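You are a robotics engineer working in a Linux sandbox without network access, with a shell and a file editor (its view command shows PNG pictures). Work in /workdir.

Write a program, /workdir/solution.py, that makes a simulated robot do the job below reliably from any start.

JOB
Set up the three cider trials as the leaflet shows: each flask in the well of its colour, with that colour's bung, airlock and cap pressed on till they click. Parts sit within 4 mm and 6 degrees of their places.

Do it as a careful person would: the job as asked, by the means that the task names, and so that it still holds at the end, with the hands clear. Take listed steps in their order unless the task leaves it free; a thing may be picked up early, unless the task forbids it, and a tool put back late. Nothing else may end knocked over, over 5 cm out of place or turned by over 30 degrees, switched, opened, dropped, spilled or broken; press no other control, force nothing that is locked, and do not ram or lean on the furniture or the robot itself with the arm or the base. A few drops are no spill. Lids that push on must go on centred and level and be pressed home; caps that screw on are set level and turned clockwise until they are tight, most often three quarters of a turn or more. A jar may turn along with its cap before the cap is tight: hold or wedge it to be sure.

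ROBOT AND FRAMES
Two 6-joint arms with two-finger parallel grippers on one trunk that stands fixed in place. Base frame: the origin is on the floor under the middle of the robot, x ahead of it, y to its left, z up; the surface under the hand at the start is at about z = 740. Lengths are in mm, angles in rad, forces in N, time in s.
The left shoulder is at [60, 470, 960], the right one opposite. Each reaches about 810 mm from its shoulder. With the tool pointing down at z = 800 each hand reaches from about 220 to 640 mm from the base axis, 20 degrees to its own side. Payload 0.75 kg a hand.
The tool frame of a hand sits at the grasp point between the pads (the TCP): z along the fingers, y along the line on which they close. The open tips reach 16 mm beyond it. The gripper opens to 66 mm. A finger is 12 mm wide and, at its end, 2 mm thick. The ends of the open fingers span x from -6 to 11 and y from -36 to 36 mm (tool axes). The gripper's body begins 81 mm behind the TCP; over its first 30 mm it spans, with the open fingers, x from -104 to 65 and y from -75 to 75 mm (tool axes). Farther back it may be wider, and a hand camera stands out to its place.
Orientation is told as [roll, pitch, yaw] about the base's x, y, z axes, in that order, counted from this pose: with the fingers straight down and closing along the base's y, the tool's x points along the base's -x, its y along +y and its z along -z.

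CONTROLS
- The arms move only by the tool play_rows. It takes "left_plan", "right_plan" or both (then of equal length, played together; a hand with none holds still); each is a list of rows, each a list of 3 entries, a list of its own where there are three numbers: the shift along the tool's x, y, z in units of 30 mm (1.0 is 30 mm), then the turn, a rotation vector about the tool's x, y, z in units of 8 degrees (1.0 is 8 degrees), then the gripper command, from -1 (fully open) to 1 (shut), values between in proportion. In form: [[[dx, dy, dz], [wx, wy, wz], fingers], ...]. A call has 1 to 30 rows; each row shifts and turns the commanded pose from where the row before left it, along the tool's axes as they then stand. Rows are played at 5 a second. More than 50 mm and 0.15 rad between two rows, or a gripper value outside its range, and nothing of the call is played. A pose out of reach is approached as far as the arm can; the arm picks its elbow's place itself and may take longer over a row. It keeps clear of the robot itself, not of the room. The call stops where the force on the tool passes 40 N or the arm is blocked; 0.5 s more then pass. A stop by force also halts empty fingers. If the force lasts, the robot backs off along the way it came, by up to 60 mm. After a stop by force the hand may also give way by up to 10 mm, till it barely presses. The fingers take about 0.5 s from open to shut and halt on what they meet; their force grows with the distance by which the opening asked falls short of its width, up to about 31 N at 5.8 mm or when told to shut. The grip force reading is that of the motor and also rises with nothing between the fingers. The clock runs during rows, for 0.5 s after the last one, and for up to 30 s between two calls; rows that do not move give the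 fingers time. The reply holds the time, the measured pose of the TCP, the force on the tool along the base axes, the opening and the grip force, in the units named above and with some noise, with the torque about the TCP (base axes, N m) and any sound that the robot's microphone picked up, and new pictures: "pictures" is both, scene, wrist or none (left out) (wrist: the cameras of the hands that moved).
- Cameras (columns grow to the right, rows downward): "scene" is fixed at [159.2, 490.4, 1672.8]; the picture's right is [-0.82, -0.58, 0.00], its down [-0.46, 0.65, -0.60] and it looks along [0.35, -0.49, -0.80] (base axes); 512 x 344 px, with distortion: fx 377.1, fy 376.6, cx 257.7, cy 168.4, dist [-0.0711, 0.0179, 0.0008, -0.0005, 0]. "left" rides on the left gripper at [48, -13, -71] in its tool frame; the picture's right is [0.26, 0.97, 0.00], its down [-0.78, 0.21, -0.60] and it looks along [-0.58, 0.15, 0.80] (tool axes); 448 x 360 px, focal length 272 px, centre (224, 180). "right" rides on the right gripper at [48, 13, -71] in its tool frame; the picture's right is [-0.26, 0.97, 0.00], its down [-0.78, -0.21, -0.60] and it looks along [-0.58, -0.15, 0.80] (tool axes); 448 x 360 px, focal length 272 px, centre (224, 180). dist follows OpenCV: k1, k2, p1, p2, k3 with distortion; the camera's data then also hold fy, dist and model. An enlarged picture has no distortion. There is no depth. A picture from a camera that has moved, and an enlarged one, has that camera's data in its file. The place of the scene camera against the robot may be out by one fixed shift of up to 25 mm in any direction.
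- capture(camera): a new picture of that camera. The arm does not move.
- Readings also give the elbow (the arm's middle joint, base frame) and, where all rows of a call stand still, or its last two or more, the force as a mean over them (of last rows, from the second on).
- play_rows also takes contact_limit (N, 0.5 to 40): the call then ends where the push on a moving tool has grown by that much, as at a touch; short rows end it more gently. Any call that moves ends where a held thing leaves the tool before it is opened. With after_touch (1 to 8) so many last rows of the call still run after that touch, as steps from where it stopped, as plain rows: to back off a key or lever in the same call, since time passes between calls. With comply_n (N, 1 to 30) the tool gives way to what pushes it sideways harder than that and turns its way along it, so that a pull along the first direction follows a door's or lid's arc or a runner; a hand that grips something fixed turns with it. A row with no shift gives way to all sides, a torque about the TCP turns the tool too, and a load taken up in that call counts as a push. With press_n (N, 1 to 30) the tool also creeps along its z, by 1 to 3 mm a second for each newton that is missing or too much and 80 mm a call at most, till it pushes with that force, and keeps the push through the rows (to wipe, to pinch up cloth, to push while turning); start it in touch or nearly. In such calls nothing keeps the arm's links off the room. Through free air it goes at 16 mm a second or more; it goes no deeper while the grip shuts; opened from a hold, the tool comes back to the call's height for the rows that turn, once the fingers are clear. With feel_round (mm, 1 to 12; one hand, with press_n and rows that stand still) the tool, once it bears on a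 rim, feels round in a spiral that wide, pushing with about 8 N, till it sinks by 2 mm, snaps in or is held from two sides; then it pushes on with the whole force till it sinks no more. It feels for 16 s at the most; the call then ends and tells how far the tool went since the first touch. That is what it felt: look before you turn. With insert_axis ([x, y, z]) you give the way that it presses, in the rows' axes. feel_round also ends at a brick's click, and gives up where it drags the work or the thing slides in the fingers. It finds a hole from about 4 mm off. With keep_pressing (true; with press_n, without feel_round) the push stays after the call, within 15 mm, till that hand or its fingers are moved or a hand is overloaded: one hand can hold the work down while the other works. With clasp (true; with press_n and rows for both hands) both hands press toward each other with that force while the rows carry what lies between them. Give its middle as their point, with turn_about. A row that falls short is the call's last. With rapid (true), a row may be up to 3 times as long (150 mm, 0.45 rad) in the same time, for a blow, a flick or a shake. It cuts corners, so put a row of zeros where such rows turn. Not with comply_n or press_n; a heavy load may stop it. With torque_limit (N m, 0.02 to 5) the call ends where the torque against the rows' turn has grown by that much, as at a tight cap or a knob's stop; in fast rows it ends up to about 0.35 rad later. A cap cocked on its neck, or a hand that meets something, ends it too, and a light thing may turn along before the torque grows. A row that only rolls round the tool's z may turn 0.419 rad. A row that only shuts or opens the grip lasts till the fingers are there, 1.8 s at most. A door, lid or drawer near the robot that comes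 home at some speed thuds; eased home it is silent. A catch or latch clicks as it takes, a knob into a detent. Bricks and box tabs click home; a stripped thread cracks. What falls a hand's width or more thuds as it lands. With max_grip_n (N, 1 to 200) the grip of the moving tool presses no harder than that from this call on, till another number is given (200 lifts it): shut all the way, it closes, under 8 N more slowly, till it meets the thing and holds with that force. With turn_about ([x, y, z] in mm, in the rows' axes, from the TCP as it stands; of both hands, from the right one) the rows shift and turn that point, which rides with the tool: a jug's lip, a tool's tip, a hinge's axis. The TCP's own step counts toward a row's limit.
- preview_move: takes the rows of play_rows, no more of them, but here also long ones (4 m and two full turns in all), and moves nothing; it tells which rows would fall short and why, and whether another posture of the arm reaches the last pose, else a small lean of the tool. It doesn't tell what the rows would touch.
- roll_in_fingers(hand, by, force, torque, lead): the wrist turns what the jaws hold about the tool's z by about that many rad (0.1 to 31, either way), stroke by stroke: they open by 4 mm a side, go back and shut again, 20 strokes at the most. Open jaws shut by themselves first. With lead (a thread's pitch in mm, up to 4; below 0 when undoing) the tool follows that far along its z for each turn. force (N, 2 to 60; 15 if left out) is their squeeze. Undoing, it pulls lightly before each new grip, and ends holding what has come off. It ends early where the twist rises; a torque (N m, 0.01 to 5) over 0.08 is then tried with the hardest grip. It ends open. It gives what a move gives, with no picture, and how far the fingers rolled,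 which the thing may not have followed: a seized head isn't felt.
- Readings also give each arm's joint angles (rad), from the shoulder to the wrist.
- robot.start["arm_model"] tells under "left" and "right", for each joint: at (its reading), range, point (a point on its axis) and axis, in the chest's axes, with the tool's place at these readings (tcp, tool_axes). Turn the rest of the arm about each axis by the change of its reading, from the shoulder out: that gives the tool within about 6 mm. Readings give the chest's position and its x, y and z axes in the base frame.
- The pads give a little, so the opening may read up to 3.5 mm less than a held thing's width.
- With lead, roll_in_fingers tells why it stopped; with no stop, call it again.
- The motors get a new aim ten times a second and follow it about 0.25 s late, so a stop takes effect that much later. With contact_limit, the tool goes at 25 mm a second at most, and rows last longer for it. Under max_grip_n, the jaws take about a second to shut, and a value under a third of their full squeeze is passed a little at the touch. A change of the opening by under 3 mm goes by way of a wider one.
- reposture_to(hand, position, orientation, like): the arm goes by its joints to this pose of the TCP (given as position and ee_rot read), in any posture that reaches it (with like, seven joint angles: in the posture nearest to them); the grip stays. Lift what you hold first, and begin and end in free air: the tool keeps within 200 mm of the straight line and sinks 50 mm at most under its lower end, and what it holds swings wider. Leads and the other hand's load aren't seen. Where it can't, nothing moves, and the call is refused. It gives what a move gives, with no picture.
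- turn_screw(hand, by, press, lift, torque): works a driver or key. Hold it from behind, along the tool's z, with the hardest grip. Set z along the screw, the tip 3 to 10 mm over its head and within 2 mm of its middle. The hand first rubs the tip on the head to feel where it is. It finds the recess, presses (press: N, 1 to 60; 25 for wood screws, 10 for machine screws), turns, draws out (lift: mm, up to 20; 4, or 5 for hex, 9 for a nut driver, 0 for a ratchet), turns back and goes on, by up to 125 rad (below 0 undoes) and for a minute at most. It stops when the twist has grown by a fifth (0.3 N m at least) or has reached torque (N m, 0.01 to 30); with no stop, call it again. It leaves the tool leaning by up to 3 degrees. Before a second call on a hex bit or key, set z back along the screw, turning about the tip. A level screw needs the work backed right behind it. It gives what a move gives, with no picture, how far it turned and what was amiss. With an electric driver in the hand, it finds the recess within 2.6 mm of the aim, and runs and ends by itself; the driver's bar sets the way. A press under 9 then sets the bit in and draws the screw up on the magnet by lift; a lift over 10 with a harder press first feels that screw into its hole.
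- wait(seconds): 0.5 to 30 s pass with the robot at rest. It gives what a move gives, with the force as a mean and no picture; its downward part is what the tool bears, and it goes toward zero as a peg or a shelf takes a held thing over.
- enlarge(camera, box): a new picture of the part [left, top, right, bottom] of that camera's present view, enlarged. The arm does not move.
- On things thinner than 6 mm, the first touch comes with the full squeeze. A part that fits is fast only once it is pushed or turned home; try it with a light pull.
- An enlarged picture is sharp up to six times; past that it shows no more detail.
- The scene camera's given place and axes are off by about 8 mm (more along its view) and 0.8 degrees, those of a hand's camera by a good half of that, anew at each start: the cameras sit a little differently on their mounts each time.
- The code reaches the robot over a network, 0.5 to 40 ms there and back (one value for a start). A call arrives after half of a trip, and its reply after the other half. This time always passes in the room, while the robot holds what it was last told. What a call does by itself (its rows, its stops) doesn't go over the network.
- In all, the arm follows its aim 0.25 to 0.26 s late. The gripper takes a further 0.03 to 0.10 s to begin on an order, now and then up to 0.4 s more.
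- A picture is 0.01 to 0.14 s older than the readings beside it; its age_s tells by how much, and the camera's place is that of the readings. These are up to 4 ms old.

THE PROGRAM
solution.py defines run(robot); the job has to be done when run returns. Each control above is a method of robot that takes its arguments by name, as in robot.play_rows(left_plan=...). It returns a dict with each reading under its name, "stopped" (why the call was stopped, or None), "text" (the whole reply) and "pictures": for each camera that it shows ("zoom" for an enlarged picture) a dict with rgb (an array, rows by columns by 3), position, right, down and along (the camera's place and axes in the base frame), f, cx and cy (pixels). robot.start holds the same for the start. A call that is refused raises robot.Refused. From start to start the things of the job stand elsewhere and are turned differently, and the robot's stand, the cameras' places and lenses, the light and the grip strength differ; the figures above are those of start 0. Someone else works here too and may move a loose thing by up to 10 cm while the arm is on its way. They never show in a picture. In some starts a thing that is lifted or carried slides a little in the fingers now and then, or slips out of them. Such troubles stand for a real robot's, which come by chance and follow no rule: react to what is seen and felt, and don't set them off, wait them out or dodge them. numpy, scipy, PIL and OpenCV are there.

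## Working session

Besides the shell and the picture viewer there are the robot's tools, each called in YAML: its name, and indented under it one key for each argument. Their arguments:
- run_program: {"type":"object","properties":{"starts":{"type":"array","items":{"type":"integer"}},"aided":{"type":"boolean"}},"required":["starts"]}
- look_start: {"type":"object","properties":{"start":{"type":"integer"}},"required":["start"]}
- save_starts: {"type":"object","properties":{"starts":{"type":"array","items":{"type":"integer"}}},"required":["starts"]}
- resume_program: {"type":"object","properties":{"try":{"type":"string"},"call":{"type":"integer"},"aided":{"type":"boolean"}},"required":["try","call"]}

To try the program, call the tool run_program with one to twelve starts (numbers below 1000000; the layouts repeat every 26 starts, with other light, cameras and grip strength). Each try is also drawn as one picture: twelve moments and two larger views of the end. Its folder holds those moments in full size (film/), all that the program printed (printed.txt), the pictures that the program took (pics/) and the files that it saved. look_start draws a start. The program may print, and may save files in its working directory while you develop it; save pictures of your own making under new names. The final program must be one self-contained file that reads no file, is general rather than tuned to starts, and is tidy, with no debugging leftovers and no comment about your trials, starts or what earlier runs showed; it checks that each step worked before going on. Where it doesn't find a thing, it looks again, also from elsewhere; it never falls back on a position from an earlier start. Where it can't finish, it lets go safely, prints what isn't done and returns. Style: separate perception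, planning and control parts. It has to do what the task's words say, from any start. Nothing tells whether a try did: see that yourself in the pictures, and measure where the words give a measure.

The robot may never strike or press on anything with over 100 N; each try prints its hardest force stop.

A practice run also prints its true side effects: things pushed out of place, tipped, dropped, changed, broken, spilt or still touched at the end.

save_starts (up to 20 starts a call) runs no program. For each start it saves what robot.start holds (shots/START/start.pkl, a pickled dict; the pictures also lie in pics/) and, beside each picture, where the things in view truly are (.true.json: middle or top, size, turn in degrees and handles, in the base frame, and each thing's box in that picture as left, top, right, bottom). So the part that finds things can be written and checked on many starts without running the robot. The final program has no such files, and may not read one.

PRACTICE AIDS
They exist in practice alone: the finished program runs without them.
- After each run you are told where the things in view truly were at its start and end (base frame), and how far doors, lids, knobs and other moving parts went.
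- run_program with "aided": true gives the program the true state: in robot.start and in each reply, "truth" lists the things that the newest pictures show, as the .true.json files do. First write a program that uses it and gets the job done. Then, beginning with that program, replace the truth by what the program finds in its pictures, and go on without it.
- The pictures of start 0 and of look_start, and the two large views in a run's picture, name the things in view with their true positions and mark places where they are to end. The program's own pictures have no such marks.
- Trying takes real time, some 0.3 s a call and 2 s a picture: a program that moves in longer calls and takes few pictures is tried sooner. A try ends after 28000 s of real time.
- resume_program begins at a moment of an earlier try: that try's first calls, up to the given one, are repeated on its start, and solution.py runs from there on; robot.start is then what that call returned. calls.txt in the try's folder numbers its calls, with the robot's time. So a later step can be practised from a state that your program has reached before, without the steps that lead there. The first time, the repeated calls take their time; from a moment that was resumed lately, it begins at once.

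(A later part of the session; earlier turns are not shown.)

run_program:
  starts: [334,339,340,341,342,343,344,345,346,347,348,349]

```text
start 334: the program ran to its end; ended at 969 s after 589 calls; force stops 0; side effects: none; picture: runs/056_start334/film.png
truly, at the start (base frame, mm): sweet cider flask middle [392.0, -398.0, 805.0], turned 105.0 degrees; sharp cider flask middle [670.0, -395.0, 805.0], turned 91.0 degrees; bitter cider flask middle [598.0, -248.0, 805.0], turned -46.0 degrees; red bung middle [430.0, 186.0, 754.0], turned -179.0 degrees; red airlock middle [415.0, -24.0, 756.0], turned 169.0 degrees; red cap middle [477.0, 328.0, 748.0], turned -46.0 degrees; green bung middle [459.0, 123.0, 754.0], turned 3.0 degrees; green airlock middle [714.0, 178.0, 756.0], turned 98.0 degrees; green cap middle [446.0, 243.0, 748.0], turned 173.0 degrees; blue bung middle [340.0, 263.0, 754.0], turned 72.0 degrees; blue airlock middle [333.0, 1.0, 756.0], turned 118.0 degrees; blue cap middle [387.0, -179.0, 748.0], turned -128.0 degrees; airlock stand middle [595.0, 185.0, 750.0], turned -90.0 degrees
truly, at the end (base frame, mm): sweet cider flask middle [496.0, 9.0, 815.0], turned -24.0 degrees; sharp cider flask middle [495.0, -101.0, 815.0], turned 125.0 degrees; bitter cider flask middle [494.0, -210.0, 815.0], turned -43.0 degrees; red airlock middle [496.0, 9.0, 919.0], turned -160.0 degrees; red cap middle [496.0, 9.0, 955.0], turned -118.0 degrees; green bung middle [495.0, -101.0, 881.0], turned 47.0 degrees; green airlock middle [495.0, -101.0, 919.0], turned 50.0 degrees; green cap middle [495.0, -101.0, 955.0], turned 16.0 degrees; blue bung middle [494.0, -210.0, 881.0], turned 23.0 degrees; blue airlock middle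 [494.0, -210.0, 919.0], turned 115.0 degrees; blue cap middle [494.0, -210.0, 955.0], turned -128.0 degrees
The three trials are set up.

start 339: the program ran to its end; ended at 825 s after 532 calls; force stops 0; side effects: none; picture: runs/056_start339/film.png
truly, at the start (base frame, mm): sweet cider flask middle [617.0, -402.0, 805.0], turned -85.0 degrees; sharp cider flask middle [327.0, 19.0, 805.0], turned 136.0 degrees; bitter cider flask middle [373.0, -252.0, 805.0], turned 56.0 degrees; red bung middle [680.0, 307.0, 754.0], turned -139.0 degrees; red airlock middle [310.0, 165.0, 756.0], turned -50.0 degrees; red cap middle [512.0, 452.0, 748.0], turned -11.0 degrees; green bung middle [512.0, 231.0, 754.0], turned -104.0 degrees; green airlock middle [460.0, 315.0, 756.0], turned 125.0 degrees; green cap middle [332.0, 260.0, 748.0], turned -57.0 degrees; blue bung middle [577.0, 152.0, 754.0], turned 95.0 degrees; blue airlock middle [274.0, 366.0, 756.0], turned 152.0 degrees; blue cap middle [414.0, 215.0, 748.0], turned -114.0 degrees; airlock stand middle [595.0, 285.0, 750.0], turned -90.0 degrees; cider trial leaflet middle [728.0, -70.0, 873.0], turned -86.0 degrees
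truly, at the end (base frame, mm): sweet cider flask middle [495.0, 109.0, 815.0], turned -17.0 degrees; sharp cider flask middle [495.0, -1.0, 815.0], turned 150.0 degrees; bitter cider flask middle [494.0, -110.0, 815.0], turned 61.0 degrees; red bung middle [495.0, 109.0, 881.0], turned -168.0 degrees; red airlock middle [495.0, 109.0, 919.0], turned 41.0 degrees; green bung middle [495.0, -1.0, 881.0], turned -123.0 degrees; green airlock middle [495.0, -1.0, 919.0], turned 38.0 degrees; green cap middle [495.0, -1.0, 955.0], turned 134.0 degrees; blue bung middle [494.0, -110.0, 881.0], turned 24.0 degrees; blue airlock middle [494.0, -110.0, 919.0], turned 30.0 degrees; blue cap middle [494.0, -110.0, 955.0], turned 143.0 degrees
A step was given up: the left hand has no free path.
A step was given up: the left hand has no free path.
A step was given up: the left hand has no free path.
Not in place: red cap.

start 340: the program ran to its end; ended at 783 s after 500 calls; force stops 0; side effects: none; picture: runs/056_start340/film.png
truly, at the start (base frame, mm): sweet cider flask middle [611.0, -418.0, 805.0], turned -111.0 degrees; sharp cider flask middle [453.0, -497.0, 805.0], turned 85.0 degrees; bitter cider flask middle [590.0, -212.0, 805.0], turned 69.0 degrees; red bung middle [494.0, 375.0, 754.0], turned -76.0 degrees; red airlock middle [616.0, 33.0, 756.0], turned -3.0 degrees; red cap middle [536.0, 318.0, 748.0], turned 177.0 degrees; green bung middle [396.0, 301.0, 754.0], turned -103.0 degrees; green airlock middle [502.0, 131.0, 756.0], turned -119.0 degrees; green cap middle [282.0, -15.0, 748.0], turned 177.0 degrees; blue bung middle [381.0, -16.0, 754.0], turned -138.0 degrees; blue airlock middle [614.0, -100.0, 756.0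], turned 27.0 degrees; blue cap middle [378.0, -169.0, 748.0], turned -91.0 degrees; airlock stand middle [595.0, 185.0, 750.0], turned -90.0 degrees
truly, at the end (base frame, mm): sweet cider flask middle [495.0, 11.0, 815.0], turned -67.0 degrees; sharp cider flask middle [494.0, -99.0, 815.0], turned 125.0 degrees; bitter cider flask middle [493.0, -210.0, 815.0], turned 72.0 degrees; red bung middle [495.0, 11.0, 881.0], turned -106.0 degrees; red airlock middle [495.0, 11.0, 919.0], turned 16.0 degrees; red cap middle [495.0, 11.0, 955.0], turned 118.0 degrees; green bung middle [494.0, -99.0, 881.0], turned 38.0 degrees; green airlock middle [494.0, -99.0, 919.0], turned 54.0 degrees; green cap middle [494.0, -99.0, 955.0], turned 170.0 degrees; blue bung middle [493.0, -210.0, 881.0], turned -162.0 degrees; blue airlock middle [493.0, -210.0, 919.0], turned 71.0 degrees; blue cap middle [493.0, -210.0, 955.0], turned -96.0 degrees
The three trials are set up.

start 341: the program ran to its end; ended at 873 s after 565 calls; force stops 0; side effects: none; picture: runs/056_start341/film.png
truly, at the start (base frame, mm): sweet cider flask middle [430.0, -224.0, 805.0], turned -102.0 degrees; sharp cider flask middle [570.0, -335.0, 805.0], turned -142.0 degrees; bitter cider flask middle [549.0, -156.0, 805.0], turned 26.0 degrees; red bung middle [314.0, 177.0, 754.0], turned 159.0 degrees; red airlock middle [315.0, 383.0, 756.0], turned 101.0 degrees; red cap middle [432.0, 571.0, 748.0], turned -124.0 degrees; green bung middle [752.0, 340.0, 754.0], turned -101.0 degrees; green airlock middle [617.0, 89.0, 756.0], turned 67.0 degrees; green cap middle [295.0, 281.0, 748.0], turned -60.0 degrees; blue bung middle [380.0, 463.0, 754.0], turned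 -92.0 degrees; blue airlock middle [501.0, 376.0, 756.0], turned 165.0 degrees; blue cap middle [340.0, 104.0, 748.0], turned 166.0 degrees; airlock stand middle [595.0, 385.0, 750.0], turned -90.0 degrees
truly, at the end (base frame, mm): sweet cider flask middle [495.0, 209.0, 815.0], turned -45.0 degrees; sharp cider flask middle [496.0, 99.0, 815.0], turned -80.0 degrees; bitter cider flask middle [494.0, -10.0, 815.0], turned 39.0 degrees; red bung middle [495.0, 209.0, 881.0], turned 178.0 degrees; red airlock middle [495.0, 209.0, 919.0], turned 45.0 degrees; red cap middle [495.0, 209.0, 955.0], turned -176.0 degrees; green bung middle [496.0, 99.0, 881.0], turned 35.0 degrees; green airlock middle [496.0, 99.0, 919.0], turned 13.0 degrees; green cap middle [496.0, 99.0, 955.0], turned -132.0 degrees; blue bung middle [494.0, -10.0, 881.0], turned 62.0 degrees; blue airlock middle [494.0, -10.0, 919.0], turned 43.0 degrees; blue cap middle [494.0, -10.0, 955.0], turned 149.0 degrees; airlock stand middle [595.0, 385.0, 750.0], turned -90.0 degrees
The three trials are set up.

start 342: the program ran to its end; ended at 845 s after 524 calls; force stops 0; side effects: none; picture: runs/056_start342/film.png
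truly, at the start (base frame, mm): sweet cider flask middle [349.0, -163.0, 805.0], turned -90.0 degrees; sharp cider flask middle [613.0, -277.0, 805.0], turned 81.0 degrees; bitter cider flask middle [400.0, -296.0, 805.0], turned 174.0 degrees; red bung middle [655.0, 227.0, 754.0], turned 122.0 degrees; red airlock middle [418.0, 286.0, 756.0], turned 101.0 degrees; red cap middle [455.0, 357.0, 748.0], turned -143.0 degrees; green bung middle [292.0, 31.0, 754.0], turned -62.0 degrees; green airlock middle [636.0, 424.0, 756.0], turned -10.0 degrees; green cap middle [534.0, 441.0, 748.0], turned -113.0 degrees; blue bung middle [321.0, 97.0, 754.0], turned -52.0 degrees; blue airlock middle [603.0, 340.0, 776.0], turned -141.0 degrees; blue cap middle [381.0, 82.0, 748.0], turned -88.0 degrees; airlock stand middle [586.0, 281.0, 750.0], turned -90.0 degrees
truly, at the end (base frame, mm): sweet cider flask middle [494.0, 109.0, 815.0], turned -47.0 degrees; sharp cider flask middle [494.0, 0.0, 815.0], turned 111.0 degrees; bitter cider flask middle [495.0, -109.0, 815.0], turned -172.0 degrees; red bung middle [494.0, 109.0, 881.0], turned 105.0 degrees; red airlock middle [494.0, 109.0, 919.0], turned 32.0 degrees; red cap middle [494.0, 109.0, 955.0], turned -166.0 degrees; green bung middle [494.0, 0.0, 881.0], turned -76.0 degrees; green airlock middle [494.0, 0.0, 919.0], turned 43.0 degrees; green cap middle [494.0, 0.0, 955.0], turned 5.0 degrees; blue bung middle [495.0, -109.0, 881.0], turned -75.0 degrees; blue airlock middle [495.0, -109.0, 919.0], turned 50.0 degrees; blue cap middle [495.0, -109.0, 955.0], turned -104.0 degrees
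The three trials are set up.

start 343: the program ran to its end; ended at 871 s after 569 calls; force stops 0; side effects: none; picture: runs/056_start343/film.png
truly, at the start (base frame, mm): sweet cider flask middle [463.0, -381.0, 805.0], turned 67.0 degrees; sharp cider flask middle [629.0, -411.0, 805.0], turned -160.0 degrees; bitter cider flask middle [590.0, -198.0, 805.0], turned -146.0 degrees; red bung middle [514.0, 130.0, 754.0], turned -106.0 degrees; red airlock middle [608.0, 42.0, 756.0], turned -65.0 degrees; red cap middle [241.0, -60.0, 748.0], turned 26.0 degrees; green bung middle [635.0, 314.0, 754.0], turned -108.0 degrees; green airlock middle [446.0, 107.0, 756.0], turned 21.0 degrees; green cap middle [612.0, -88.0, 748.0], turned 23.0 degrees; blue bung middle [382.0, 226.0, 754.0], turned -79.0 degrees; blue airlock middle [465.0, 210.0, 756.0], turned -175.0 degrees; blue cap middle [672.0, 179.0, 748.0], turned -177.0 degrees; airlock stand middle [595.0, 185.0, 750.0], turned -90.0 degrees
truly, at the end (base frame, mm): sweet cider flask middle [494.0, 10.0, 815.0], turned -92.0 degrees; sharp cider flask middle [494.0, -100.0, 815.0], turned -123.0 degrees; bitter cider flask middle [495.0, -209.0, 815.0], turned -145.0 degrees; red bung middle [494.0, 10.0, 881.0], turned -110.0 degrees; red airlock middle [494.0, 10.0, 919.0], turned -2.0 degrees; red cap middle [494.0, 10.0, 955.0], turned 125.0 degrees; green bung middle [494.0, -100.0, 881.0], turned -115.0 degrees; green airlock middle [494.0, -100.0, 919.0], turned 5.0 degrees; green cap middle [494.0, -100.0, 955.0], turned -150.0 degrees; blue bung middle [495.0, -209.0, 881.0], turned -129.0 degrees; blue airlock middle [495.0, -209.0, 919.0], turned 117.0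 degrees; blue cap middle [495.0, -209.0, 955.0], turned 131.0 degrees
The three trials are set up.

start 344: the program ran to its end; ended at 847 s after 556 calls; force stops 0; side effects: none; picture: runs/056_start344/film.png
truly, at the start (base frame, mm): sweet cider flask middle [485.0, -373.0, 805.0], turned 107.0 degrees; sharp cider flask middle [649.0, -330.0, 805.0], turned 22.0 degrees; bitter cider flask middle [403.0, -116.0, 805.0], turned 129.0 degrees; red bung middle [426.0, -10.0, 754.0], turned 8.0 degrees; red airlock middle [552.0, 201.0, 756.0], turned 39.0 degrees; red cap middle [536.0, 258.0, 748.0], turned -11.0 degrees; green bung middle [456.0, 216.0, 754.0], turned 2.0 degrees; green airlock middle [668.0, -44.0, 756.0], turned -61.0 degrees; green cap middle [474.0, 369.0, 748.0], turned -97.0 degrees; blue bung middle [334.0, 15.0, 754.0], turned -76.0 degrees; blue airlock middle [368.0, 252.0, 756.0], turned -67.0 degrees; blue cap middle [660.0, 422.0, 748.0], turned 43.0 degrees; airlock stand middle [645.0, 235.0, 750.0], turned -90.0 degrees
truly, at the end (base frame, mm): sweet cider flask middle [546.0, 60.0, 815.0], turned 173.0 degrees; sharp cider flask middle [544.0, -50.0, 815.0], turned 49.0 degrees; bitter cider flask middle [544.0, -161.0, 815.0], turned 120.0 degrees; red bung middle [546.0, 60.0, 881.0], turned 16.0 degrees; red airlock middle [546.0, 60.0, 919.0], turned -87.0 degrees; red cap middle [546.0, 60.0, 955.0], turned -3.0 degrees; green bung middle [544.0, -50.0, 881.0], turned 132.0 degrees; green airlock middle [544.0, -50.0, 919.0], turned 173.0 degrees; green cap middle [544.0, -50.0, 955.0], turned 37.0 degrees; blue bung middle [544.0, -161.0, 881.0], turned -105.0 degrees; blue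 airlock middle [544.0, -161.0, 919.0], turned 116.0 degrees; blue cap middle [544.0, -161.0, 955.0], turned -29.0 degrees
The three trials are set up.

start 345: the program ran to its end; ended at 1059 s after 619 calls; force stops 0; side effects: none; picture: runs/056_start345/film.png
truly, at the start (base frame, mm): sweet cider flask middle [375.0, -391.0, 805.0], turned 94.0 degrees; sharp cider flask middle [574.0, -528.0, 805.0], turned -79.0 degrees; bitter cider flask middle [580.0, -366.0, 805.0], turned -140.0 degrees; red bung middle [463.0, 144.0, 754.0], turned -26.0 degrees; red airlock middle [625.0, -13.0, 756.0], turned 121.0 degrees; red cap middle [480.0, 371.0, 748.0], turned 175.0 degrees; green bung middle [282.0, 91.0, 754.0], turned -9.0 degrees; green cap middle [690.0, 167.0, 748.0], turned 94.0 degrees; blue bung middle [527.0, 308.0, 754.0], turned -154.0 degrees; blue airlock middle [728.0, 308.0, 756.0], turned 25.0 degrees; blue cap middle [391.0, -132.0, 748.0], turned -130.0 degrees; airlock stand middle [595.0, 185.0, 750.0], turned -90.0 degrees
truly, at the end (base frame, mm): sweet cider flask middle [496.0, 10.0, 815.0], turned -33.0 degrees; sharp cider flask middle [495.0, -99.0, 815.0], turned -29.0 degrees; bitter cider flask middle [495.0, -210.0, 815.0], turned -121.0 degrees; red bung middle [496.0, 10.0, 881.0], turned -34.0 degrees; red airlock middle [496.0, 10.0, 919.0], turned -64.0 degrees; red cap middle [496.0, 10.0, 955.0], turned 90.0 degrees; green bung middle [495.0, -99.0, 881.0], turned -37.0 degrees; green airlock middle [495.0, -99.0, 919.0], turned 20.0 degrees; green cap middle [495.0, -99.0, 955.0], turned 53.0 degrees; blue bung middle [495.0, -210.0, 881.0], turned 132.0 degrees; blue airlock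 middle [495.0, -210.0, 919.0], turned 53.0 degrees; blue cap middle [495.0, -210.0, 955.0], turned -143.0 degrees
The three trials are set up.

start 346: the program ran to its end; ended at 783 s after 519 calls; force stops 0; side effects: none; picture: runs/056_start346/film.png
truly, at the start (base frame, mm): sweet cider flask middle [408.0, -212.0, 805.0], turned 17.0 degrees; sharp cider flask middle [379.0, -49.0, 805.0], turned -144.0 degrees; bitter cider flask middle [659.0, 43.0, 805.0], turned -177.0 degrees; red bung middle [391.0, 399.0, 754.0], turned 87.0 degrees; red airlock middle [534.0, 498.0, 756.0], turned -31.0 degrees; red cap middle [597.0, 616.0, 748.0], turned 119.0 degrees; green bung middle [617.0, 184.0, 754.0], turned -109.0 degrees; green airlock middle [288.0, 435.0, 756.0], turned -168.0 degrees; green cap middle [420.0, 185.0, 748.0], turned 112.0 degrees; blue bung middle [712.0, 219.0, 754.0], turned -86.0 degrees; blue airlock middle [743.0, 498.0, 756.0], turned 56.0 degrees; blue cap middle [511.0, 398.0, 748.0], turned -91.0 degrees
truly, at the end (base frame, mm): sweet cider flask middle [544.0, 260.0, 815.0], turned 95.0 degrees; sharp cider flask middle [544.0, 151.0, 815.0], turned -117.0 degrees; bitter cider flask middle [546.0, 40.0, 815.0], turned 167.0 degrees; red bung middle [544.0, 260.0, 881.0], turned 77.0 degrees; red cap middle [544.0, 260.0, 955.0], turned 83.0 degrees; blue airlock middle [546.0, 40.0, 919.0], turned 40.0 degrees; blue cap middle [546.0, 40.0, 955.0], turned 36.0 degrees
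The three trials are set up.

start 347: the program ran to its end; ended at 1015 s after 555 calls; force stops 0; side effects: none; picture: runs/056_start347/film.png
truly, at the start (base frame, mm): sweet cider flask middle [480.0, -355.0, 805.0], turned 90.0 degrees; sharp cider flask middle [674.0, -284.0, 805.0], turned -146.0 degrees; bitter cider flask middle [304.0, -97.0, 805.0], turned 132.0 degrees; red bung middle [589.0, 141.0, 754.0], turned -23.0 degrees; red airlock middle [584.0, 30.0, 756.0], turned -41.0 degrees; red cap middle [507.0, 325.0, 748.0], turned 140.0 degrees; green bung middle [393.0, 434.0, 754.0], turned 56.0 degrees; green airlock middle [392.0, 101.0, 756.0], turned 47.0 degrees; green cap middle [350.0, 23.0, 748.0], turned -70.0 degrees; blue bung middle [347.0, 281.0, 754.0], turned 53.0 degrees; blue airlock middle [640.0, 25.0, 756.0], turned -14.0 degrees; blue cap middle [569.0, 69.0, 748.0], turned 89.0 degrees; airlock stand middle [595.0, 285.0, 750.0], turned -90.0 degrees
truly, at the end (base frame, mm): sweet cider flask middle [495.0, 110.0, 815.0], turned 167.0 degrees; sharp cider flask middle [494.0, 0.0, 815.0], turned -120.0 degrees; bitter cider flask middle [495.0, -109.0, 815.0], turned 115.0 degrees; red bung middle [495.0, 110.0, 881.0], turned 12.0 degrees; red airlock middle [495.0, 110.0, 919.0], turned -176.0 degrees; red cap middle [495.0, 110.0, 955.0], turned 120.0 degrees; green bung middle [494.0, 0.0, 881.0], turned -152.0 degrees; green airlock middle [494.0, 0.0, 919.0], turned 132.0 degrees; green cap middle [494.0, 0.0, 955.0], turned -109.0 degrees; blue bung middle [495.0, -109.0, 881.0], turned -131.0 degrees; blue airlock middle [495.0, -109.0, 919.0], turned -19.0 degrees; blue cap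 middle [495.0, -109.0, 955.0], turned -131.0 degrees
The three trials are set up.

start 348: the program ran to its end; ended at 806 s after 519 calls; force stops 0; side effects: none; picture: runs/056_start348/film.png
truly, at the start (base frame, mm): sweet cider flask middle [539.0, -274.0, 805.0], turned 52.0 degrees; sharp cider flask middle [487.0, -404.0, 805.0], turned -147.0 degrees; bitter cider flask middle [330.0, -98.0, 805.0], turned 150.0 degrees; red bung middle [402.0, 422.0, 754.0], turned 120.0 degrees; red airlock middle [617.0, -102.0, 756.0], turned 53.0 degrees; red cap middle [511.0, 265.0, 748.0], turned -167.0 degrees; green bung middle [590.0, 128.0, 754.0], turned -174.0 degrees; green airlock middle [463.0, 414.0, 756.0], turned 170.0 degrees; blue bung middle [400.0, 238.0, 754.0], turned 59.0 degrees; blue airlock middle [712.0, 287.0, 756.0], turned 86.0 degrees; blue cap middle [683.0, 391.0, 748.0], turned 54.0 degrees; airlock stand middle [595.0, 285.0, 750.0], turned -90.0 degrees
truly, at the end (base frame, mm): sweet cider flask middle [494.0, 110.0, 815.0], turned 109.0 degrees; sharp cider flask middle [494.0, 0.0, 815.0], turned -132.0 degrees; bitter cider flask middle [495.0, -108.0, 815.0], turned 137.0 degrees; green bung middle [494.0, 0.0, 881.0], turned -123.0 degrees; green airlock middle [494.0, 0.0, 919.0], turned 40.0 degrees; green cap middle [494.0, 0.0, 955.0], turned 161.0 degrees; blue bung middle [495.0, -108.0, 881.0], turned -179.0 degrees; blue airlock middle [495.0, -108.0, 919.0], turned 42.0 degrees; blue cap middle [495.0, -108.0, 955.0], turned 70.0 degrees
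The three trials are set up.

start 349: the program ran to its end; ended at 903 s after 546 calls; force stops 0; side effects: none; picture: runs/056_start349/film.png
truly, at the start (base frame, mm): sweet cider flask middle [385.0, -230.0, 805.0], turned 120.0 degrees; sharp cider flask middle [587.0, -400.0, 805.0], turned 73.0 degrees; bitter cider flask middle [647.0, -280.0, 805.0], turned -66.0 degrees; red bung middle [729.0, 263.0, 754.0], turned 163.0 degrees; red airlock middle [621.0, 92.0, 756.0], turned 17.0 degrees; red cap middle [373.0, 204.0, 748.0], turned 16.0 degrees; green bung middle [751.0, 383.0, 754.0], turned 28.0 degrees; green airlock middle [433.0, 347.0, 756.0], turned -29.0 degrees; green cap middle [492.0, 253.0, 748.0], turned 140.0 degrees; blue bung middle [306.0, 98.0, 754.0], turned -93.0 degrees; blue airlock middle [356.0, 21.0, 756.0], turned 115.0 degrees; blue cap middle [370.0, -52.0, 748.0], turned -117.0 degrees; airlock stand middle [645.0, 235.0, 750.0], turned -90.0 degrees
truly, at the end (base frame, mm): bitter cider flask middle [544.0, -160.0, 815.0], turned -54.0 degrees; red bung middle [545.0, 59.0, 881.0], turned 147.0 degrees; red airlock middle [545.0, 59.0, 919.0], turned 62.0 degrees; red cap middle [545.0, 59.0, 955.0], turned 180.0 degrees; green bung middle [545.0, -50.0, 881.0], turned -30.0 degrees; green airlock middle [545.0, -50.0, 919.0], turned 52.0 degrees; green cap middle [545.0, -50.0, 955.0], turned -127.0 degrees; blue bung middle [544.0, -160.0, 881.0], turned -126.0 degrees; blue airlock middle [544.0, -160.0, 919.0], turned -144.0 degrees; blue cap middle [544.0, -160.0, 955.0], turned -140.0 degrees
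The three trials are set up.
```

```bash
cd /workdir && cat dev/ends.py && python dev/ends.py 056 334 346 348 349 339 && tail -60 runs/056_start339/calls.txt | tr '\n' ';'; ls runs/056_start339/pics | grep png | tail -24 | tr '\n' ' '
```

```text
# ends.py RUN starts... : the last picture in which the program looked at each seated cap, plus the end view
import cv2,glob,json,numpy as np,os,sys
rows=[]
for s in sys.argv[2:]:
    d=glob.glob(f'/workdir/runs/{sys.argv[1]}_start{s}')[0]
    fs=sorted(glob.glob(d+'/pics/*.png'),key=lambda f:int(os.path.basename(f).split('_')[0]))
    whole=[f for f in fs if 'zoom' not in f][-3:]
    row=[cv2.resize(cv2.imread(f),(400,320)) for f in whole+fs[-1:]]+[cv2.resize(cv2.imread(sorted(glob.glob(d+'/film/*.png'))[-1]),(476,320))]
    im=np.hstack(row); cv2.putText(im,s,(4,18),0,0.7,(0,255,255),2); rows.append(im)
cv2.imwrite('/workdir/dev/m.png',np.vstack(rows))
473 731.3 s play_rows;474 737.5 s play_rows;475 737.5 s capture;476 737.8 s enlarge;477 740.0 s play_rows;478 741.2 s play_rows;479 741.2 s capture;480 743.0 s play_rows;481 743.0 s capture;482 744.9 s play_rows;483 746.6 s play_rows;484 747.5 s play_rows;485 749.5 s play_rows;486 757.3 s play_rows;487 757.3 s enlarge;488 759.2 s play_rows;489 760.3 s play_rows;490 761.2 s play_rows;491 762.1 s play_rows;492 764.1 s play_rows;493 764.8 s play_rows;494 770.3 s play_rows;495 775.5 s play_rows;496 775.5 s capture;497 775.8 s enlarge;498 776.7 s play_rows;499 777.8 s play_rows;500 777.8 s capture;501 779.7 s play_rows;502 779.7 s capture;503 781.6 s play_rows;504 783.3 s play_rows;505 784.8 s play_rows;506 786.7 s play_rows;507 790.7 s play_rows;508 790.7 s enlarge;509 792.0 s play_rows;510 796.4 s play_rows;511 796.4 s capture;512 796.9 s enlarge;513 800.6 s play_rows;514 800.6 s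 capture;515 801.2 s enlarge;516 802.3 s play_rows;517 802.4 s enlarge;518 804.3 s play_rows;519 806.1 s play_rows;520 807.0 s play_rows;521 808.0 s play_rows;522 808.9 s play_rows;523 809.8 s play_rows;524 810.8 s play_rows;525 811.7 s play_rows;526 812.6 s play_rows;527 813.5 s play_rows;528 815.5 s play_rows;529 816.2 s play_rows;530 816.2 s enlarge;531 821.3 s play_rows;532 824.6 s play_rows;456_zoom.png 459_right.png 460_zoom.png 463_right.png 464_zoom.png 465_zoom.png 467_zoom.png 483_zoom.png 520_left.png 521_zoom.png 524_left.png 526_left.png 532_zoom.png 541_right.png 542_zoom.png 546_right.png 548_right.png 554_zoom.png 557_left.png 558_zoom.png 560_left.png 561_zoom.png 563_zoom.png 576_zoom.png 
```

View /workdir/dev/m.png

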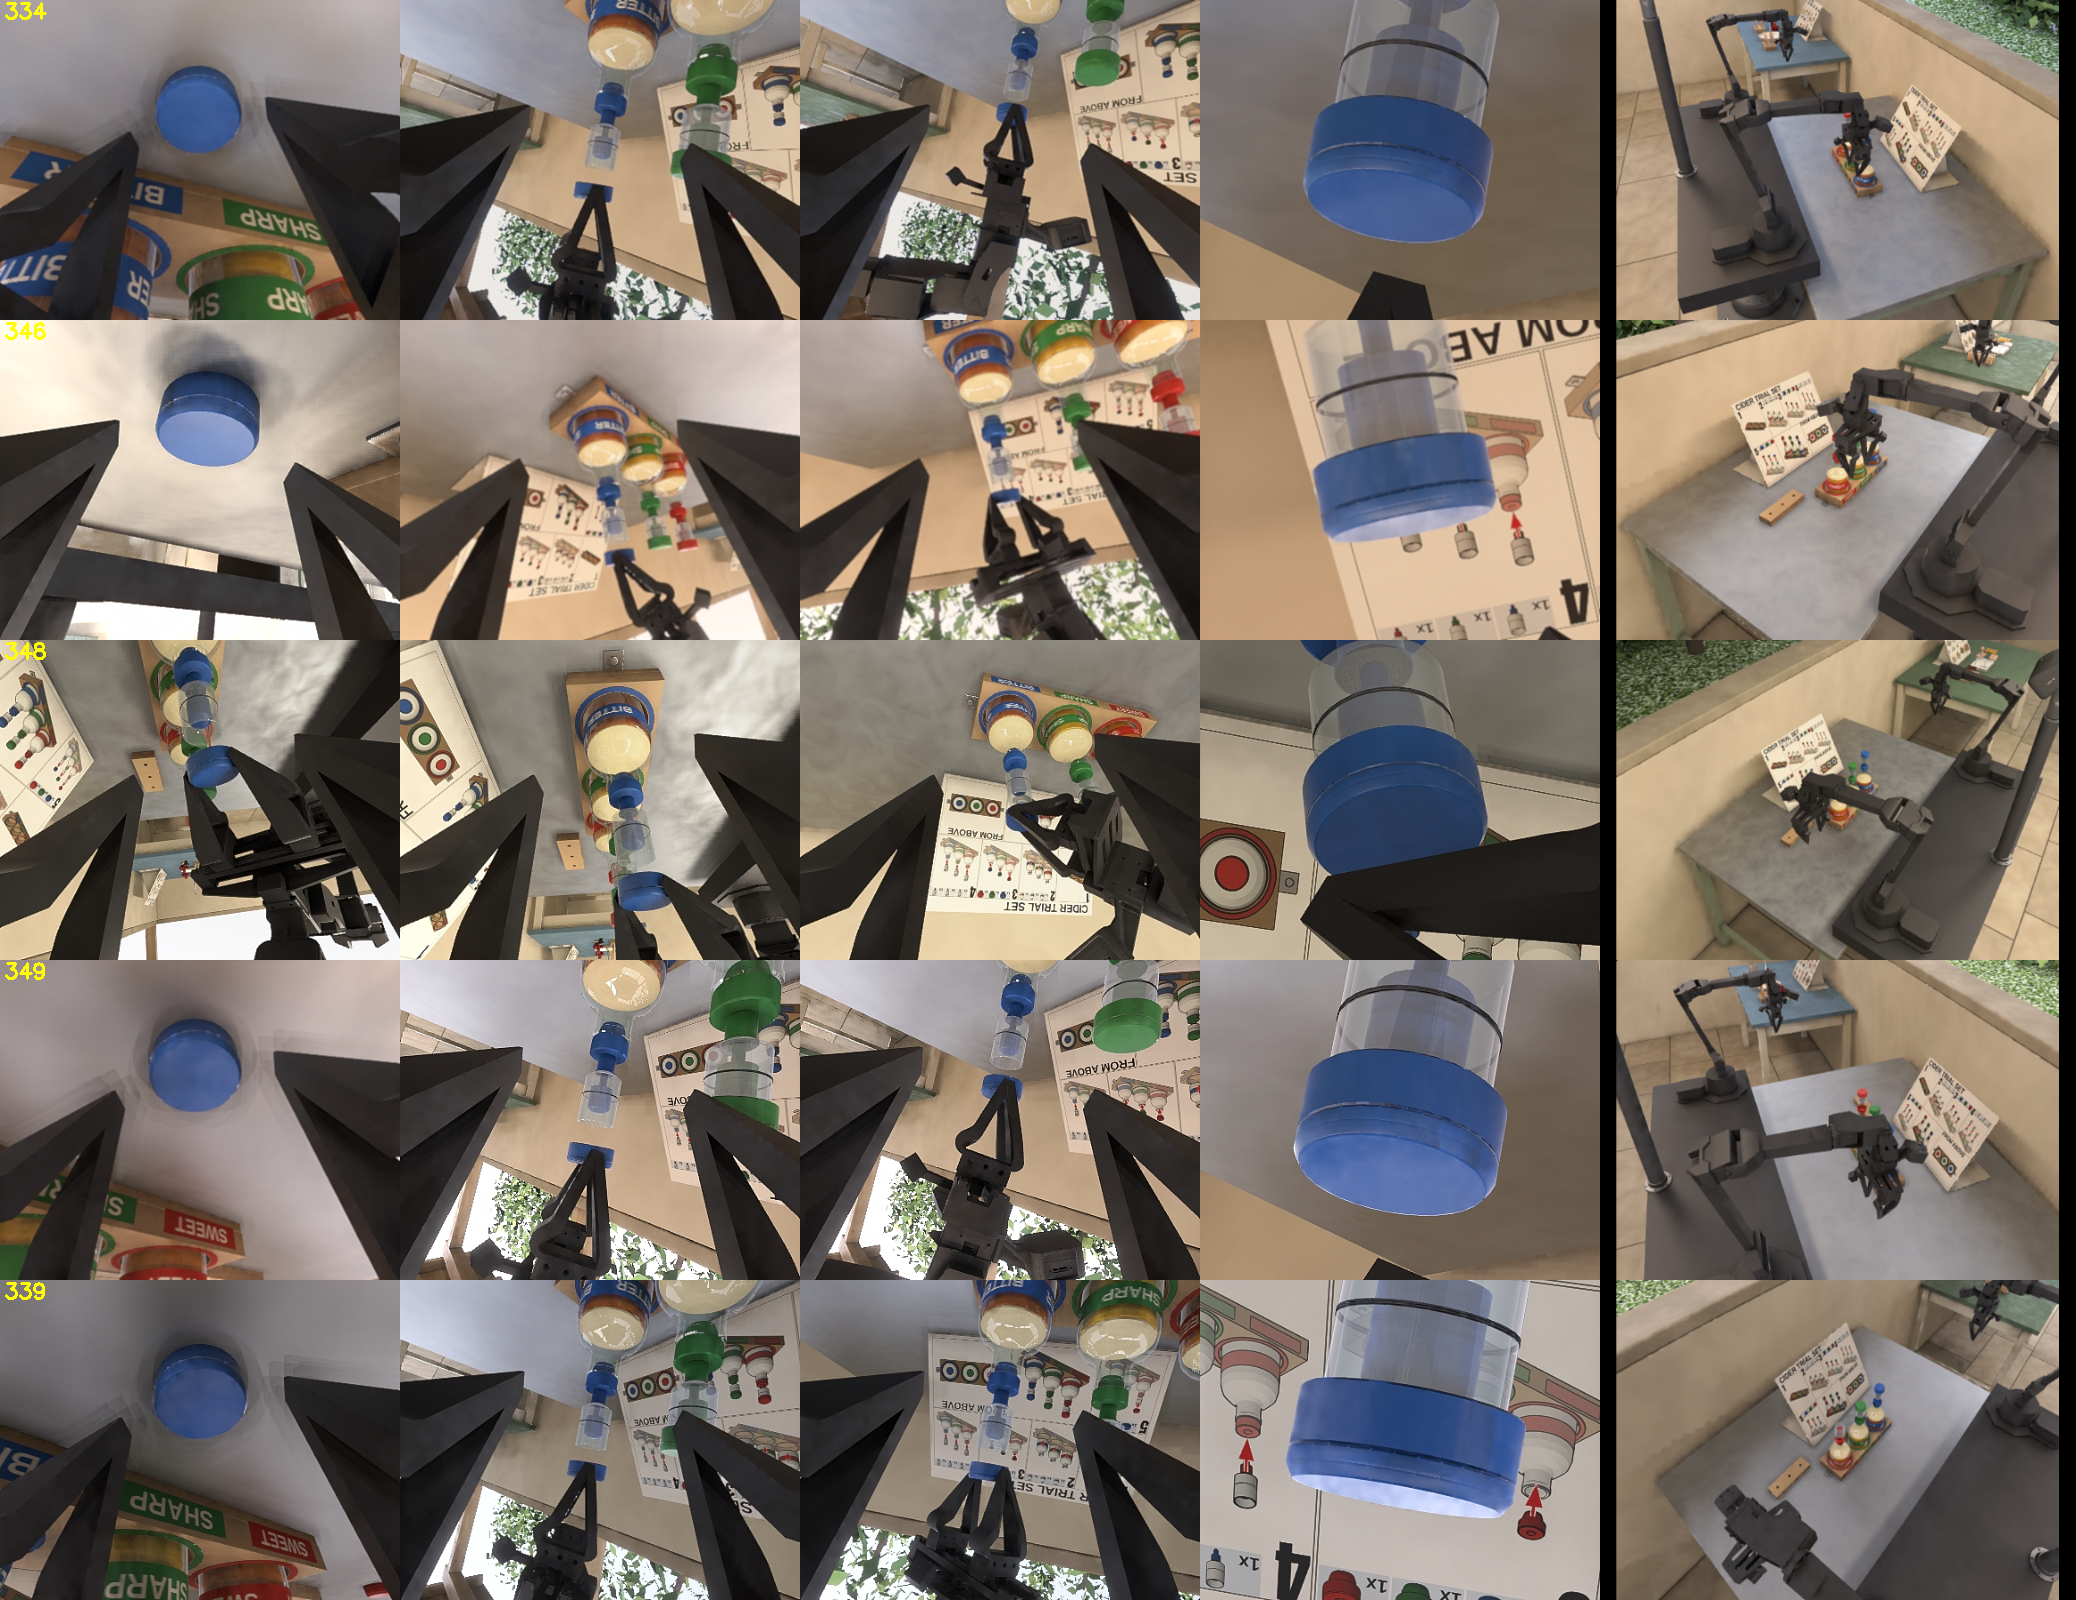

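View /workdir/runs/056_start339/film.png

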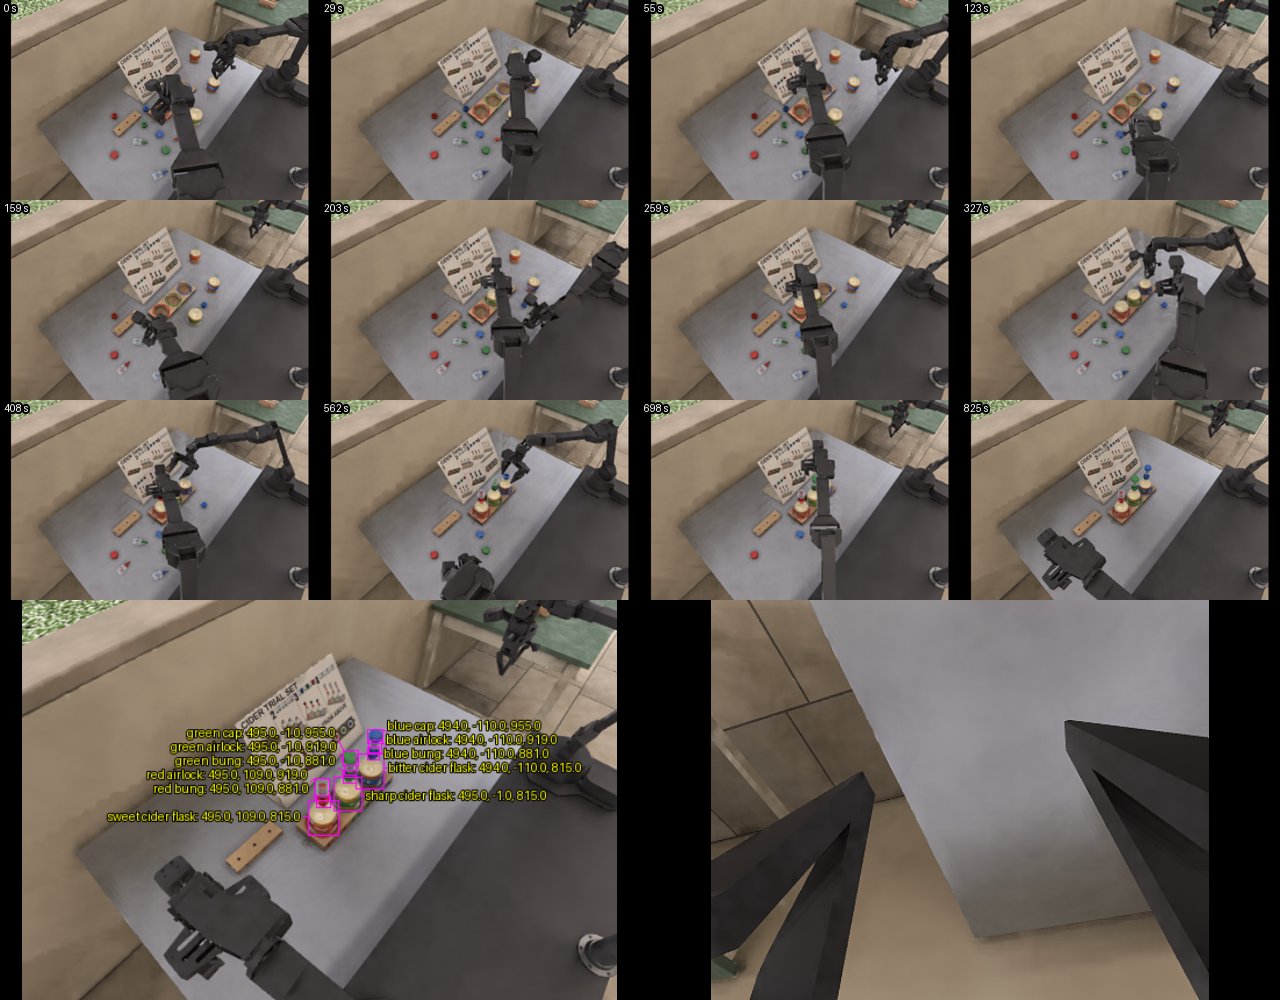

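```bash
cd /workdir && sed -n 1,260p src/d_planning.py
```

```text
# ======================================================================================
# Planning
# ======================================================================================

ROBOT_BODY = [Solid(box((-300, 185), (-700, 700), (600, 838)))] + [
    Solid(box((-60, 150), (y - 90, y + 90), (800, 1030))) for y in (-470, 470)]
STRAY_FLASK = Solid(revolved([(140, 0), (140, SHAPES["flask"].height)]))
FINGER_GAP = 7.0
CARRYING_GAP = {"flask": 20, "bung": 30, "airlock": 30, "cap": 30}  # Over the mouth into which each is to go.
EASY_TORQUE, MOST_TORQUE = 10.8, 11.8
TIP_CENTRE = np.array([np.mean(TIP_X), 0, TIP_Z])


class Room:
    """The table and a set of solids to keep clear of."""

    ENOUGH = 60.0

    def __init__(self, solids):
        self.solids = solids
        self.lows = np.array([solid.corners.min(axis=0) for solid in self.solids])
        self.highs = np.array([solid.corners.max(axis=0) for solid in self.solids])

    def gap(self, points, enough=ENOUGH):
        """The least distance of the points from the solids, up to what is enough."""
        lows, highs, least = self.lows - enough, self.highs + enough, enough
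        for i in np.nonzero(np.all((lows < points.max(axis=0)) & (highs > points.min(axis=0)), axis=1))[0]:
            near = points[np.all((points > lows[i]) & (points < highs[i]), axis=1)]
            least = self.solids[i].distance(near).min(initial=least)
        return least

    def clearance(self, kinematics, q, opening, load=()):
        """How free an arm is; the farther a part is from the fingertips, the more room it asks for."""
        elbow, wrist, _, tool = kinematics.links(q)
        fingers, body = transform(tool, finger_skin(opening)), transform(tool, BODY_SKIN)
        gaps = [self.gap(fingers), fingers[:, 2].min() - TABLE + 8,
                self.gap(body) - 4, body[:, 2].min() - TABLE - 4,
                self.gap(np.linspace((elbow + wrist) / 2, wrist, 6), 2 * self.ENOUGH) - FOREARM_RADIUS - 8]
        if len(load):
            carried = transform(tool, load)
            gaps += [self.gap(carried), carried[:, 2].min() - TABLE]
        return min(gaps)


@dataclass(eq=False)
class Grip:
    """The tool's pose in a round thing's frame, up to a spin about the thing's axis.

    The fingers come down at least as far apart as the opening, and shut to between the two widths.
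    """
    pose: np.ndarray
    widths: tuple
    opening: float
    cost: float = 0.0
    square: bool = True


def grips_on(width, floor, overshoot, tilts, flips=(0,)):
    """Grips square to the axis, whose fingertips end at the floor's height and reach a little past it."""
    grips = []
    for tilt, flip in itertools.product(np.array(tilts) * DEG, flips):
        axes = leaning(0, tilt) @ turn_z(flip * np.pi)
        tip = np.array([overshoot, 0, np.ptp(TIP_X) / 2]) * np.sin(tilt) + UP * floor
        grips.append(Grip(make_pose(tip - axes @ TIP_CENTRE, axes), (width, width), width + 2 * FINGER_GAP))
    return grips


GRIPS = {
    "flask": grips_on(36, 104, 12, range(0, 61, 5)),
    "bung": grips_on(34, 19, 7, range(0, 56, 5)) + grips_on(34, 19.5, 7, (130, 135, 140), flips=(0, 1)),
    "cap": grips_on(39, 3.5, 7, range(0, 56, 5)) + grips_on(39, 6.5, 7, (130, 135, 140), flips=(0, 1)),
    "airlock": grips_on(32, 44, 9, range(10, 91, 5), flips=(0, 1)),
}

# Where else a part can be held: the height of a point on its axis, how far past that the fingers reach, the tool's
# tilts from the axis, the angle of the closing line from square to it (both in degrees), the width there, a cost.
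HOLDS = {
    "flask": [],
    "bung": [*((24, past, range(0, 66, 5), 0, 34, 0.5 + abs(past) / 6) for past in (-7, 0, 7)),
             (22, 0, range(70, 151, 10), 0, 34, 4.0), (20, 0, range(155, 176, 10), 0, 34, 6.0),
             (8, 0, range(70, 181, 10), 0, 24.8, 5.0), (14.5, 0, range(70, 111, 10), 90, 29, 5.0)],
    "cap": [*((10, past, range(0, 66, 5), 0, 39, 0.5 + abs(past) / 6) for past in (-7, 0, 5, 9, 12)),
            (8, 0, range(70, 151, 10), 0, 39, 4.0), (6, 0, range(155, 176, 10), 0, 39, 6.0),
            (8, 0, range(70, 111, 10), 90, 16, 5.0)],
    "airlock": [*((height, 0, range(30, 151, 10), 0, 32, 0.5) for height in (39, 49, 60, 70)),
                (21, 0, range(60, 151, 5), 0, 15.6, 1.0), (8, 0, range(60, 121, 10), 0, 7.6, 3.0),
                (4, 0, range(130, 151, 4), 0, 7.6, 3.0)],
}


@functools.cache
def makeshift_grips(kind):
    """Grips that only serve to move a part: on any hold, also askew or with one finger close by."""
    skin, grips = np.vstack([solid.surface(3) for solid in SHAPES[kind].body]), []
    for height, past, tilts, closing, width, cost in HOLDS[kind]:
        for tilt, roll in itertools.product(tilts, range(0, 360, 10)):
            axes = leaning(0, tilt * DEG) @ turn_z(roll * DEG)
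            skew = abs(np.arcsin(min(abs(axes[2, 1]), 1)) / DEG - closing)
            pose = make_pose([past, 0, height] - axes @ (TIP_CENTRE - 4.5 * UP), axes)
            local = transform(inverse(pose), skin)
            between = local[covered(FINGER_END[:, ::2], local[:, ::2], 0.0), 1]
            spare = np.ptp(between) - width
            for gaps in ((6, 6), (2, 8), (8, 2)) if skew < 36 and -2 < spare < 14 else ():
                low, high = between.min() - gaps[0], between.max() + gaps[1]
                price = cost + 0.1 * abs(spare) + (skew / 24) ** 2 + 1.5 * (gaps[0] != gaps[1])
                if high - low < FULL_OPENING and (tilt % 180 or roll == 0):
                    grips.append(Grip(shifted(pose, axes[:, 1] * (low + high) / 2), (width, width + max(spare, 0)),
                                      high - low, price, square=False))
    return grips


@dataclass
class Stance:
    """A hand holding a thing at one place, and how wide it can open there."""
    hand: str
    grip: Grip
    pose: np.ndarray
    tool: np.ndarray
    q: np.ndarray
    opening: float
    cost: float


class Site:
    """A place of a thing, with the best stance there for each hand and grip."""

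    GOOD_CLEARANCE = 10.0

    def __init__(self, world, kind, pose, room, grips=None, pressing=False, spins=None, least_clearance=2.0, floor=1.0):
        self.world, self.room, self.least_clearance, self.floor = world, room, least_clearance, TABLE + floor
        self.grips = GRIPS[kind] if grips is None else grips
        if spins is None:
            spins = np.arange(-150, -29, 3) if is_lying(pose) else np.arange(0, 360, 7.5)
        self.poses = pose @ make_pose(axes=turn_z(np.array(spins) * DEG))
        self.tools = self.poses @ np.reshape([grip.pose for grip in self.grips], (-1, 1, 4, 4))
        self.rise = 45.0 + (WELL_DEPTH if kind == "flask" else 0)
        common = 3.2 * self.tools[..., 2, 1] ** 2 + 0.5 * (1 - self.tools[..., 2, 2] ** 2) * (1 + pressing)
        common += np.array([grip.cost for grip in self.grips])[:, None]
        for mishap, likeness in itertools.product(world.mishaps, ([0.25, 15], [0.08, 4])):
            common += 1.5 * np.all(np.abs(self.tools - mishap)[..., 2:] < likeness, axis=(-1, -2))
        self.postures, self.costs, self.stances = {}, {}, {}
        for hand, arm in world.arms.items():
            q, above = arm.posture(self.tools), arm.posture(backed_out(self.tools, self.rise))
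            cost = common + arm.kinematics.strain(q, pressing) + 0.5 * np.abs(q - above).max(axis=-1)
            if kind == "flask":
                torque = arm.kinematics.gravity(q, SHAPES[kind].mass)[..., 1]
                cost += np.where(pressing & (torque > MOST_TORQUE), np.inf, (torque - EASY_TORQUE).clip(0) ** 2)
            self.postures[hand], self.costs[hand] = q, np.nan_to_num(cost, nan=np.inf, posinf=np.inf)

    def bounds(self, hand):
        return self.costs[hand].min(axis=1)

    def stance(self, hand, index):
        if (hand, index) not in self.stances:
            best = None
            for spin in np.argsort(self.costs[hand][index]):
                if self.costs[hand][index, spin] >= (best.cost if best else np.inf):
                    break
                best = cheapest(best, self.tried(hand, index, spin))
            self.stances[hand, index] = best
        return self.stances[hand, index]

    def tried(self, hand, index, spin):
        arm, grip, tool = self.world.arms[hand], self.grips[index], self.tools[index, spin]
        q = self.postures[hand][index, spin]

        def clearance(opening):
            if transform(tool, finger_skin(opening))[:, 2].min() < self.floor:
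                return -np.inf
            least = self.room.clearance(arm.kinematics, q, opening)
            for distance in (20, self.rise) if least > self.least_clearance else ():
                above = arm.kinematics.solve(backed_out(tool, distance))
                least = min(least, self.room.clearance(arm.kinematics, above, opening))
            return least

        least = clearance(grip.opening)
        if least < self.least_clearance:
            return None
        openings = (opening for opening in (FULL_OPENING, min(grip.opening + 8, FULL_OPENING))
                    if clearance(opening) > min(least, self.GOOD_CLEARANCE) - 0.5)
        cost = self.costs[hand][index, spin] + 2 * (max(self.GOOD_CLEARANCE - least, 0) / 8) ** 2 + max(-least, 0)
        return Stance(hand, grip, self.poses[spin], tool, q, next(openings, grip.opening), cost)


@dataclass
class Transfer:
    """The stances in which one hand takes a thing and, unless it is to go onto the table, puts it home."""
    take: Stance
    bring: Stance = None

    @property
    def cost(self):
        return self.take.cost + (self.bring.cost if self.bring else 0.0)


def cheapest(*options):
    return min(filter(None, options), key=lambda option: option.cost, default=None)


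def transfer_bounds(*sites):
    return sorted((bound, hand, index) for hand in HANDS
                  for index, bound in enumerate(sum(site.bounds(hand) for site in sites)))


def best_transfer(*sites, limit=np.inf):
    """The best hand and grip for one site, or for two one after the other; None if they cost over the limit."""
    best = None
    for bound, hand, index in transfer_bounds(*sites):
        if bound >= limit:
            break
        stances = list(itertools.takewhile(bool, (site.stance(hand, index) for site in sites)))
        if len(stances) == len(sites) and Transfer(*stances).cost < limit:
            best = Transfer(*stances)
            limit = best.cost
    return best


class Roadmap:
    """Finds a short free path for one arm, through raised postures or, if need be, through random ones.

    What the hand holds is kept low, so that it would not fall far, and a flask is kept upright.
    """

    MARGIN = 24.0
    SKIMMING = 8.0  # A flask's foot may pass over things by this much closer than the margin.
    HEIGHTS = (870, 930, 990, 1050, 1110)

    def __init__(self, world, hand, room, goal, tight_way):
        self.room, self.arm, self.tight_way = room, world.arms[hand], tight_way
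        self.kinematics, self.load, self.flask = self.arm.kinematics, world.carried_skin(hand), None
        self.low = self.arm.tool()[2, 3]
        if (held := world.held_by(hand)) and held.kind == "flask":
            self.flask = world.local_pose(held)
            self.low = TABLE + RACK_HEIGHT + CARRYING_GAP["flask"] + inverse(self.flask)[2, 3]
            self.load = transform(self.flask, np.maximum(held.shape.skin, [-np.inf, -np.inf, self.SKIMMING]))
        self.nodes, self.legs = [self.kinematics.solve(self.arm.tool()), goal], {}
        self.ends = [(self.kinematics.forward(q)[:3, 3], self.clearance(q)) for q in self.nodes]

    def clearance(self, q):
        return self.room.clearance(self.kinematics, q, self.arm.state.opening, self.load)

    def is_free(self, q):
        """Near its ends a path may be as tight as they are."""
        position = self.kinematics.forward(q)[:3, 3]
        needs = (gap - 2 + 0.2 * max(norm(position - at) - self.tight_way, 0) for at, gap in self.ends)
        return self.clearance(q) >= min(self.MARGIN, *needs)

    def upright(self, postures, heights=None):
        """The postures, turned about the tool so that a held flask stands upright, and then at the heights."""
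        if self.flask is None:
            return postures
        tools = self.kinematics.forward(postures)
        for tool in tools:
            tool[:3, :3] = shortest_turn(tool[:3, :3] @ self.flask[:3, 2], UP) @ tool[:3, :3]
        if heights is not None:
            tools[:, 2, 3] = heights
        return self.kinematics.solve(tools)

    def add(self, postures):
        postures = self.upright(np.reshape(postures, (-1, 6)))
```

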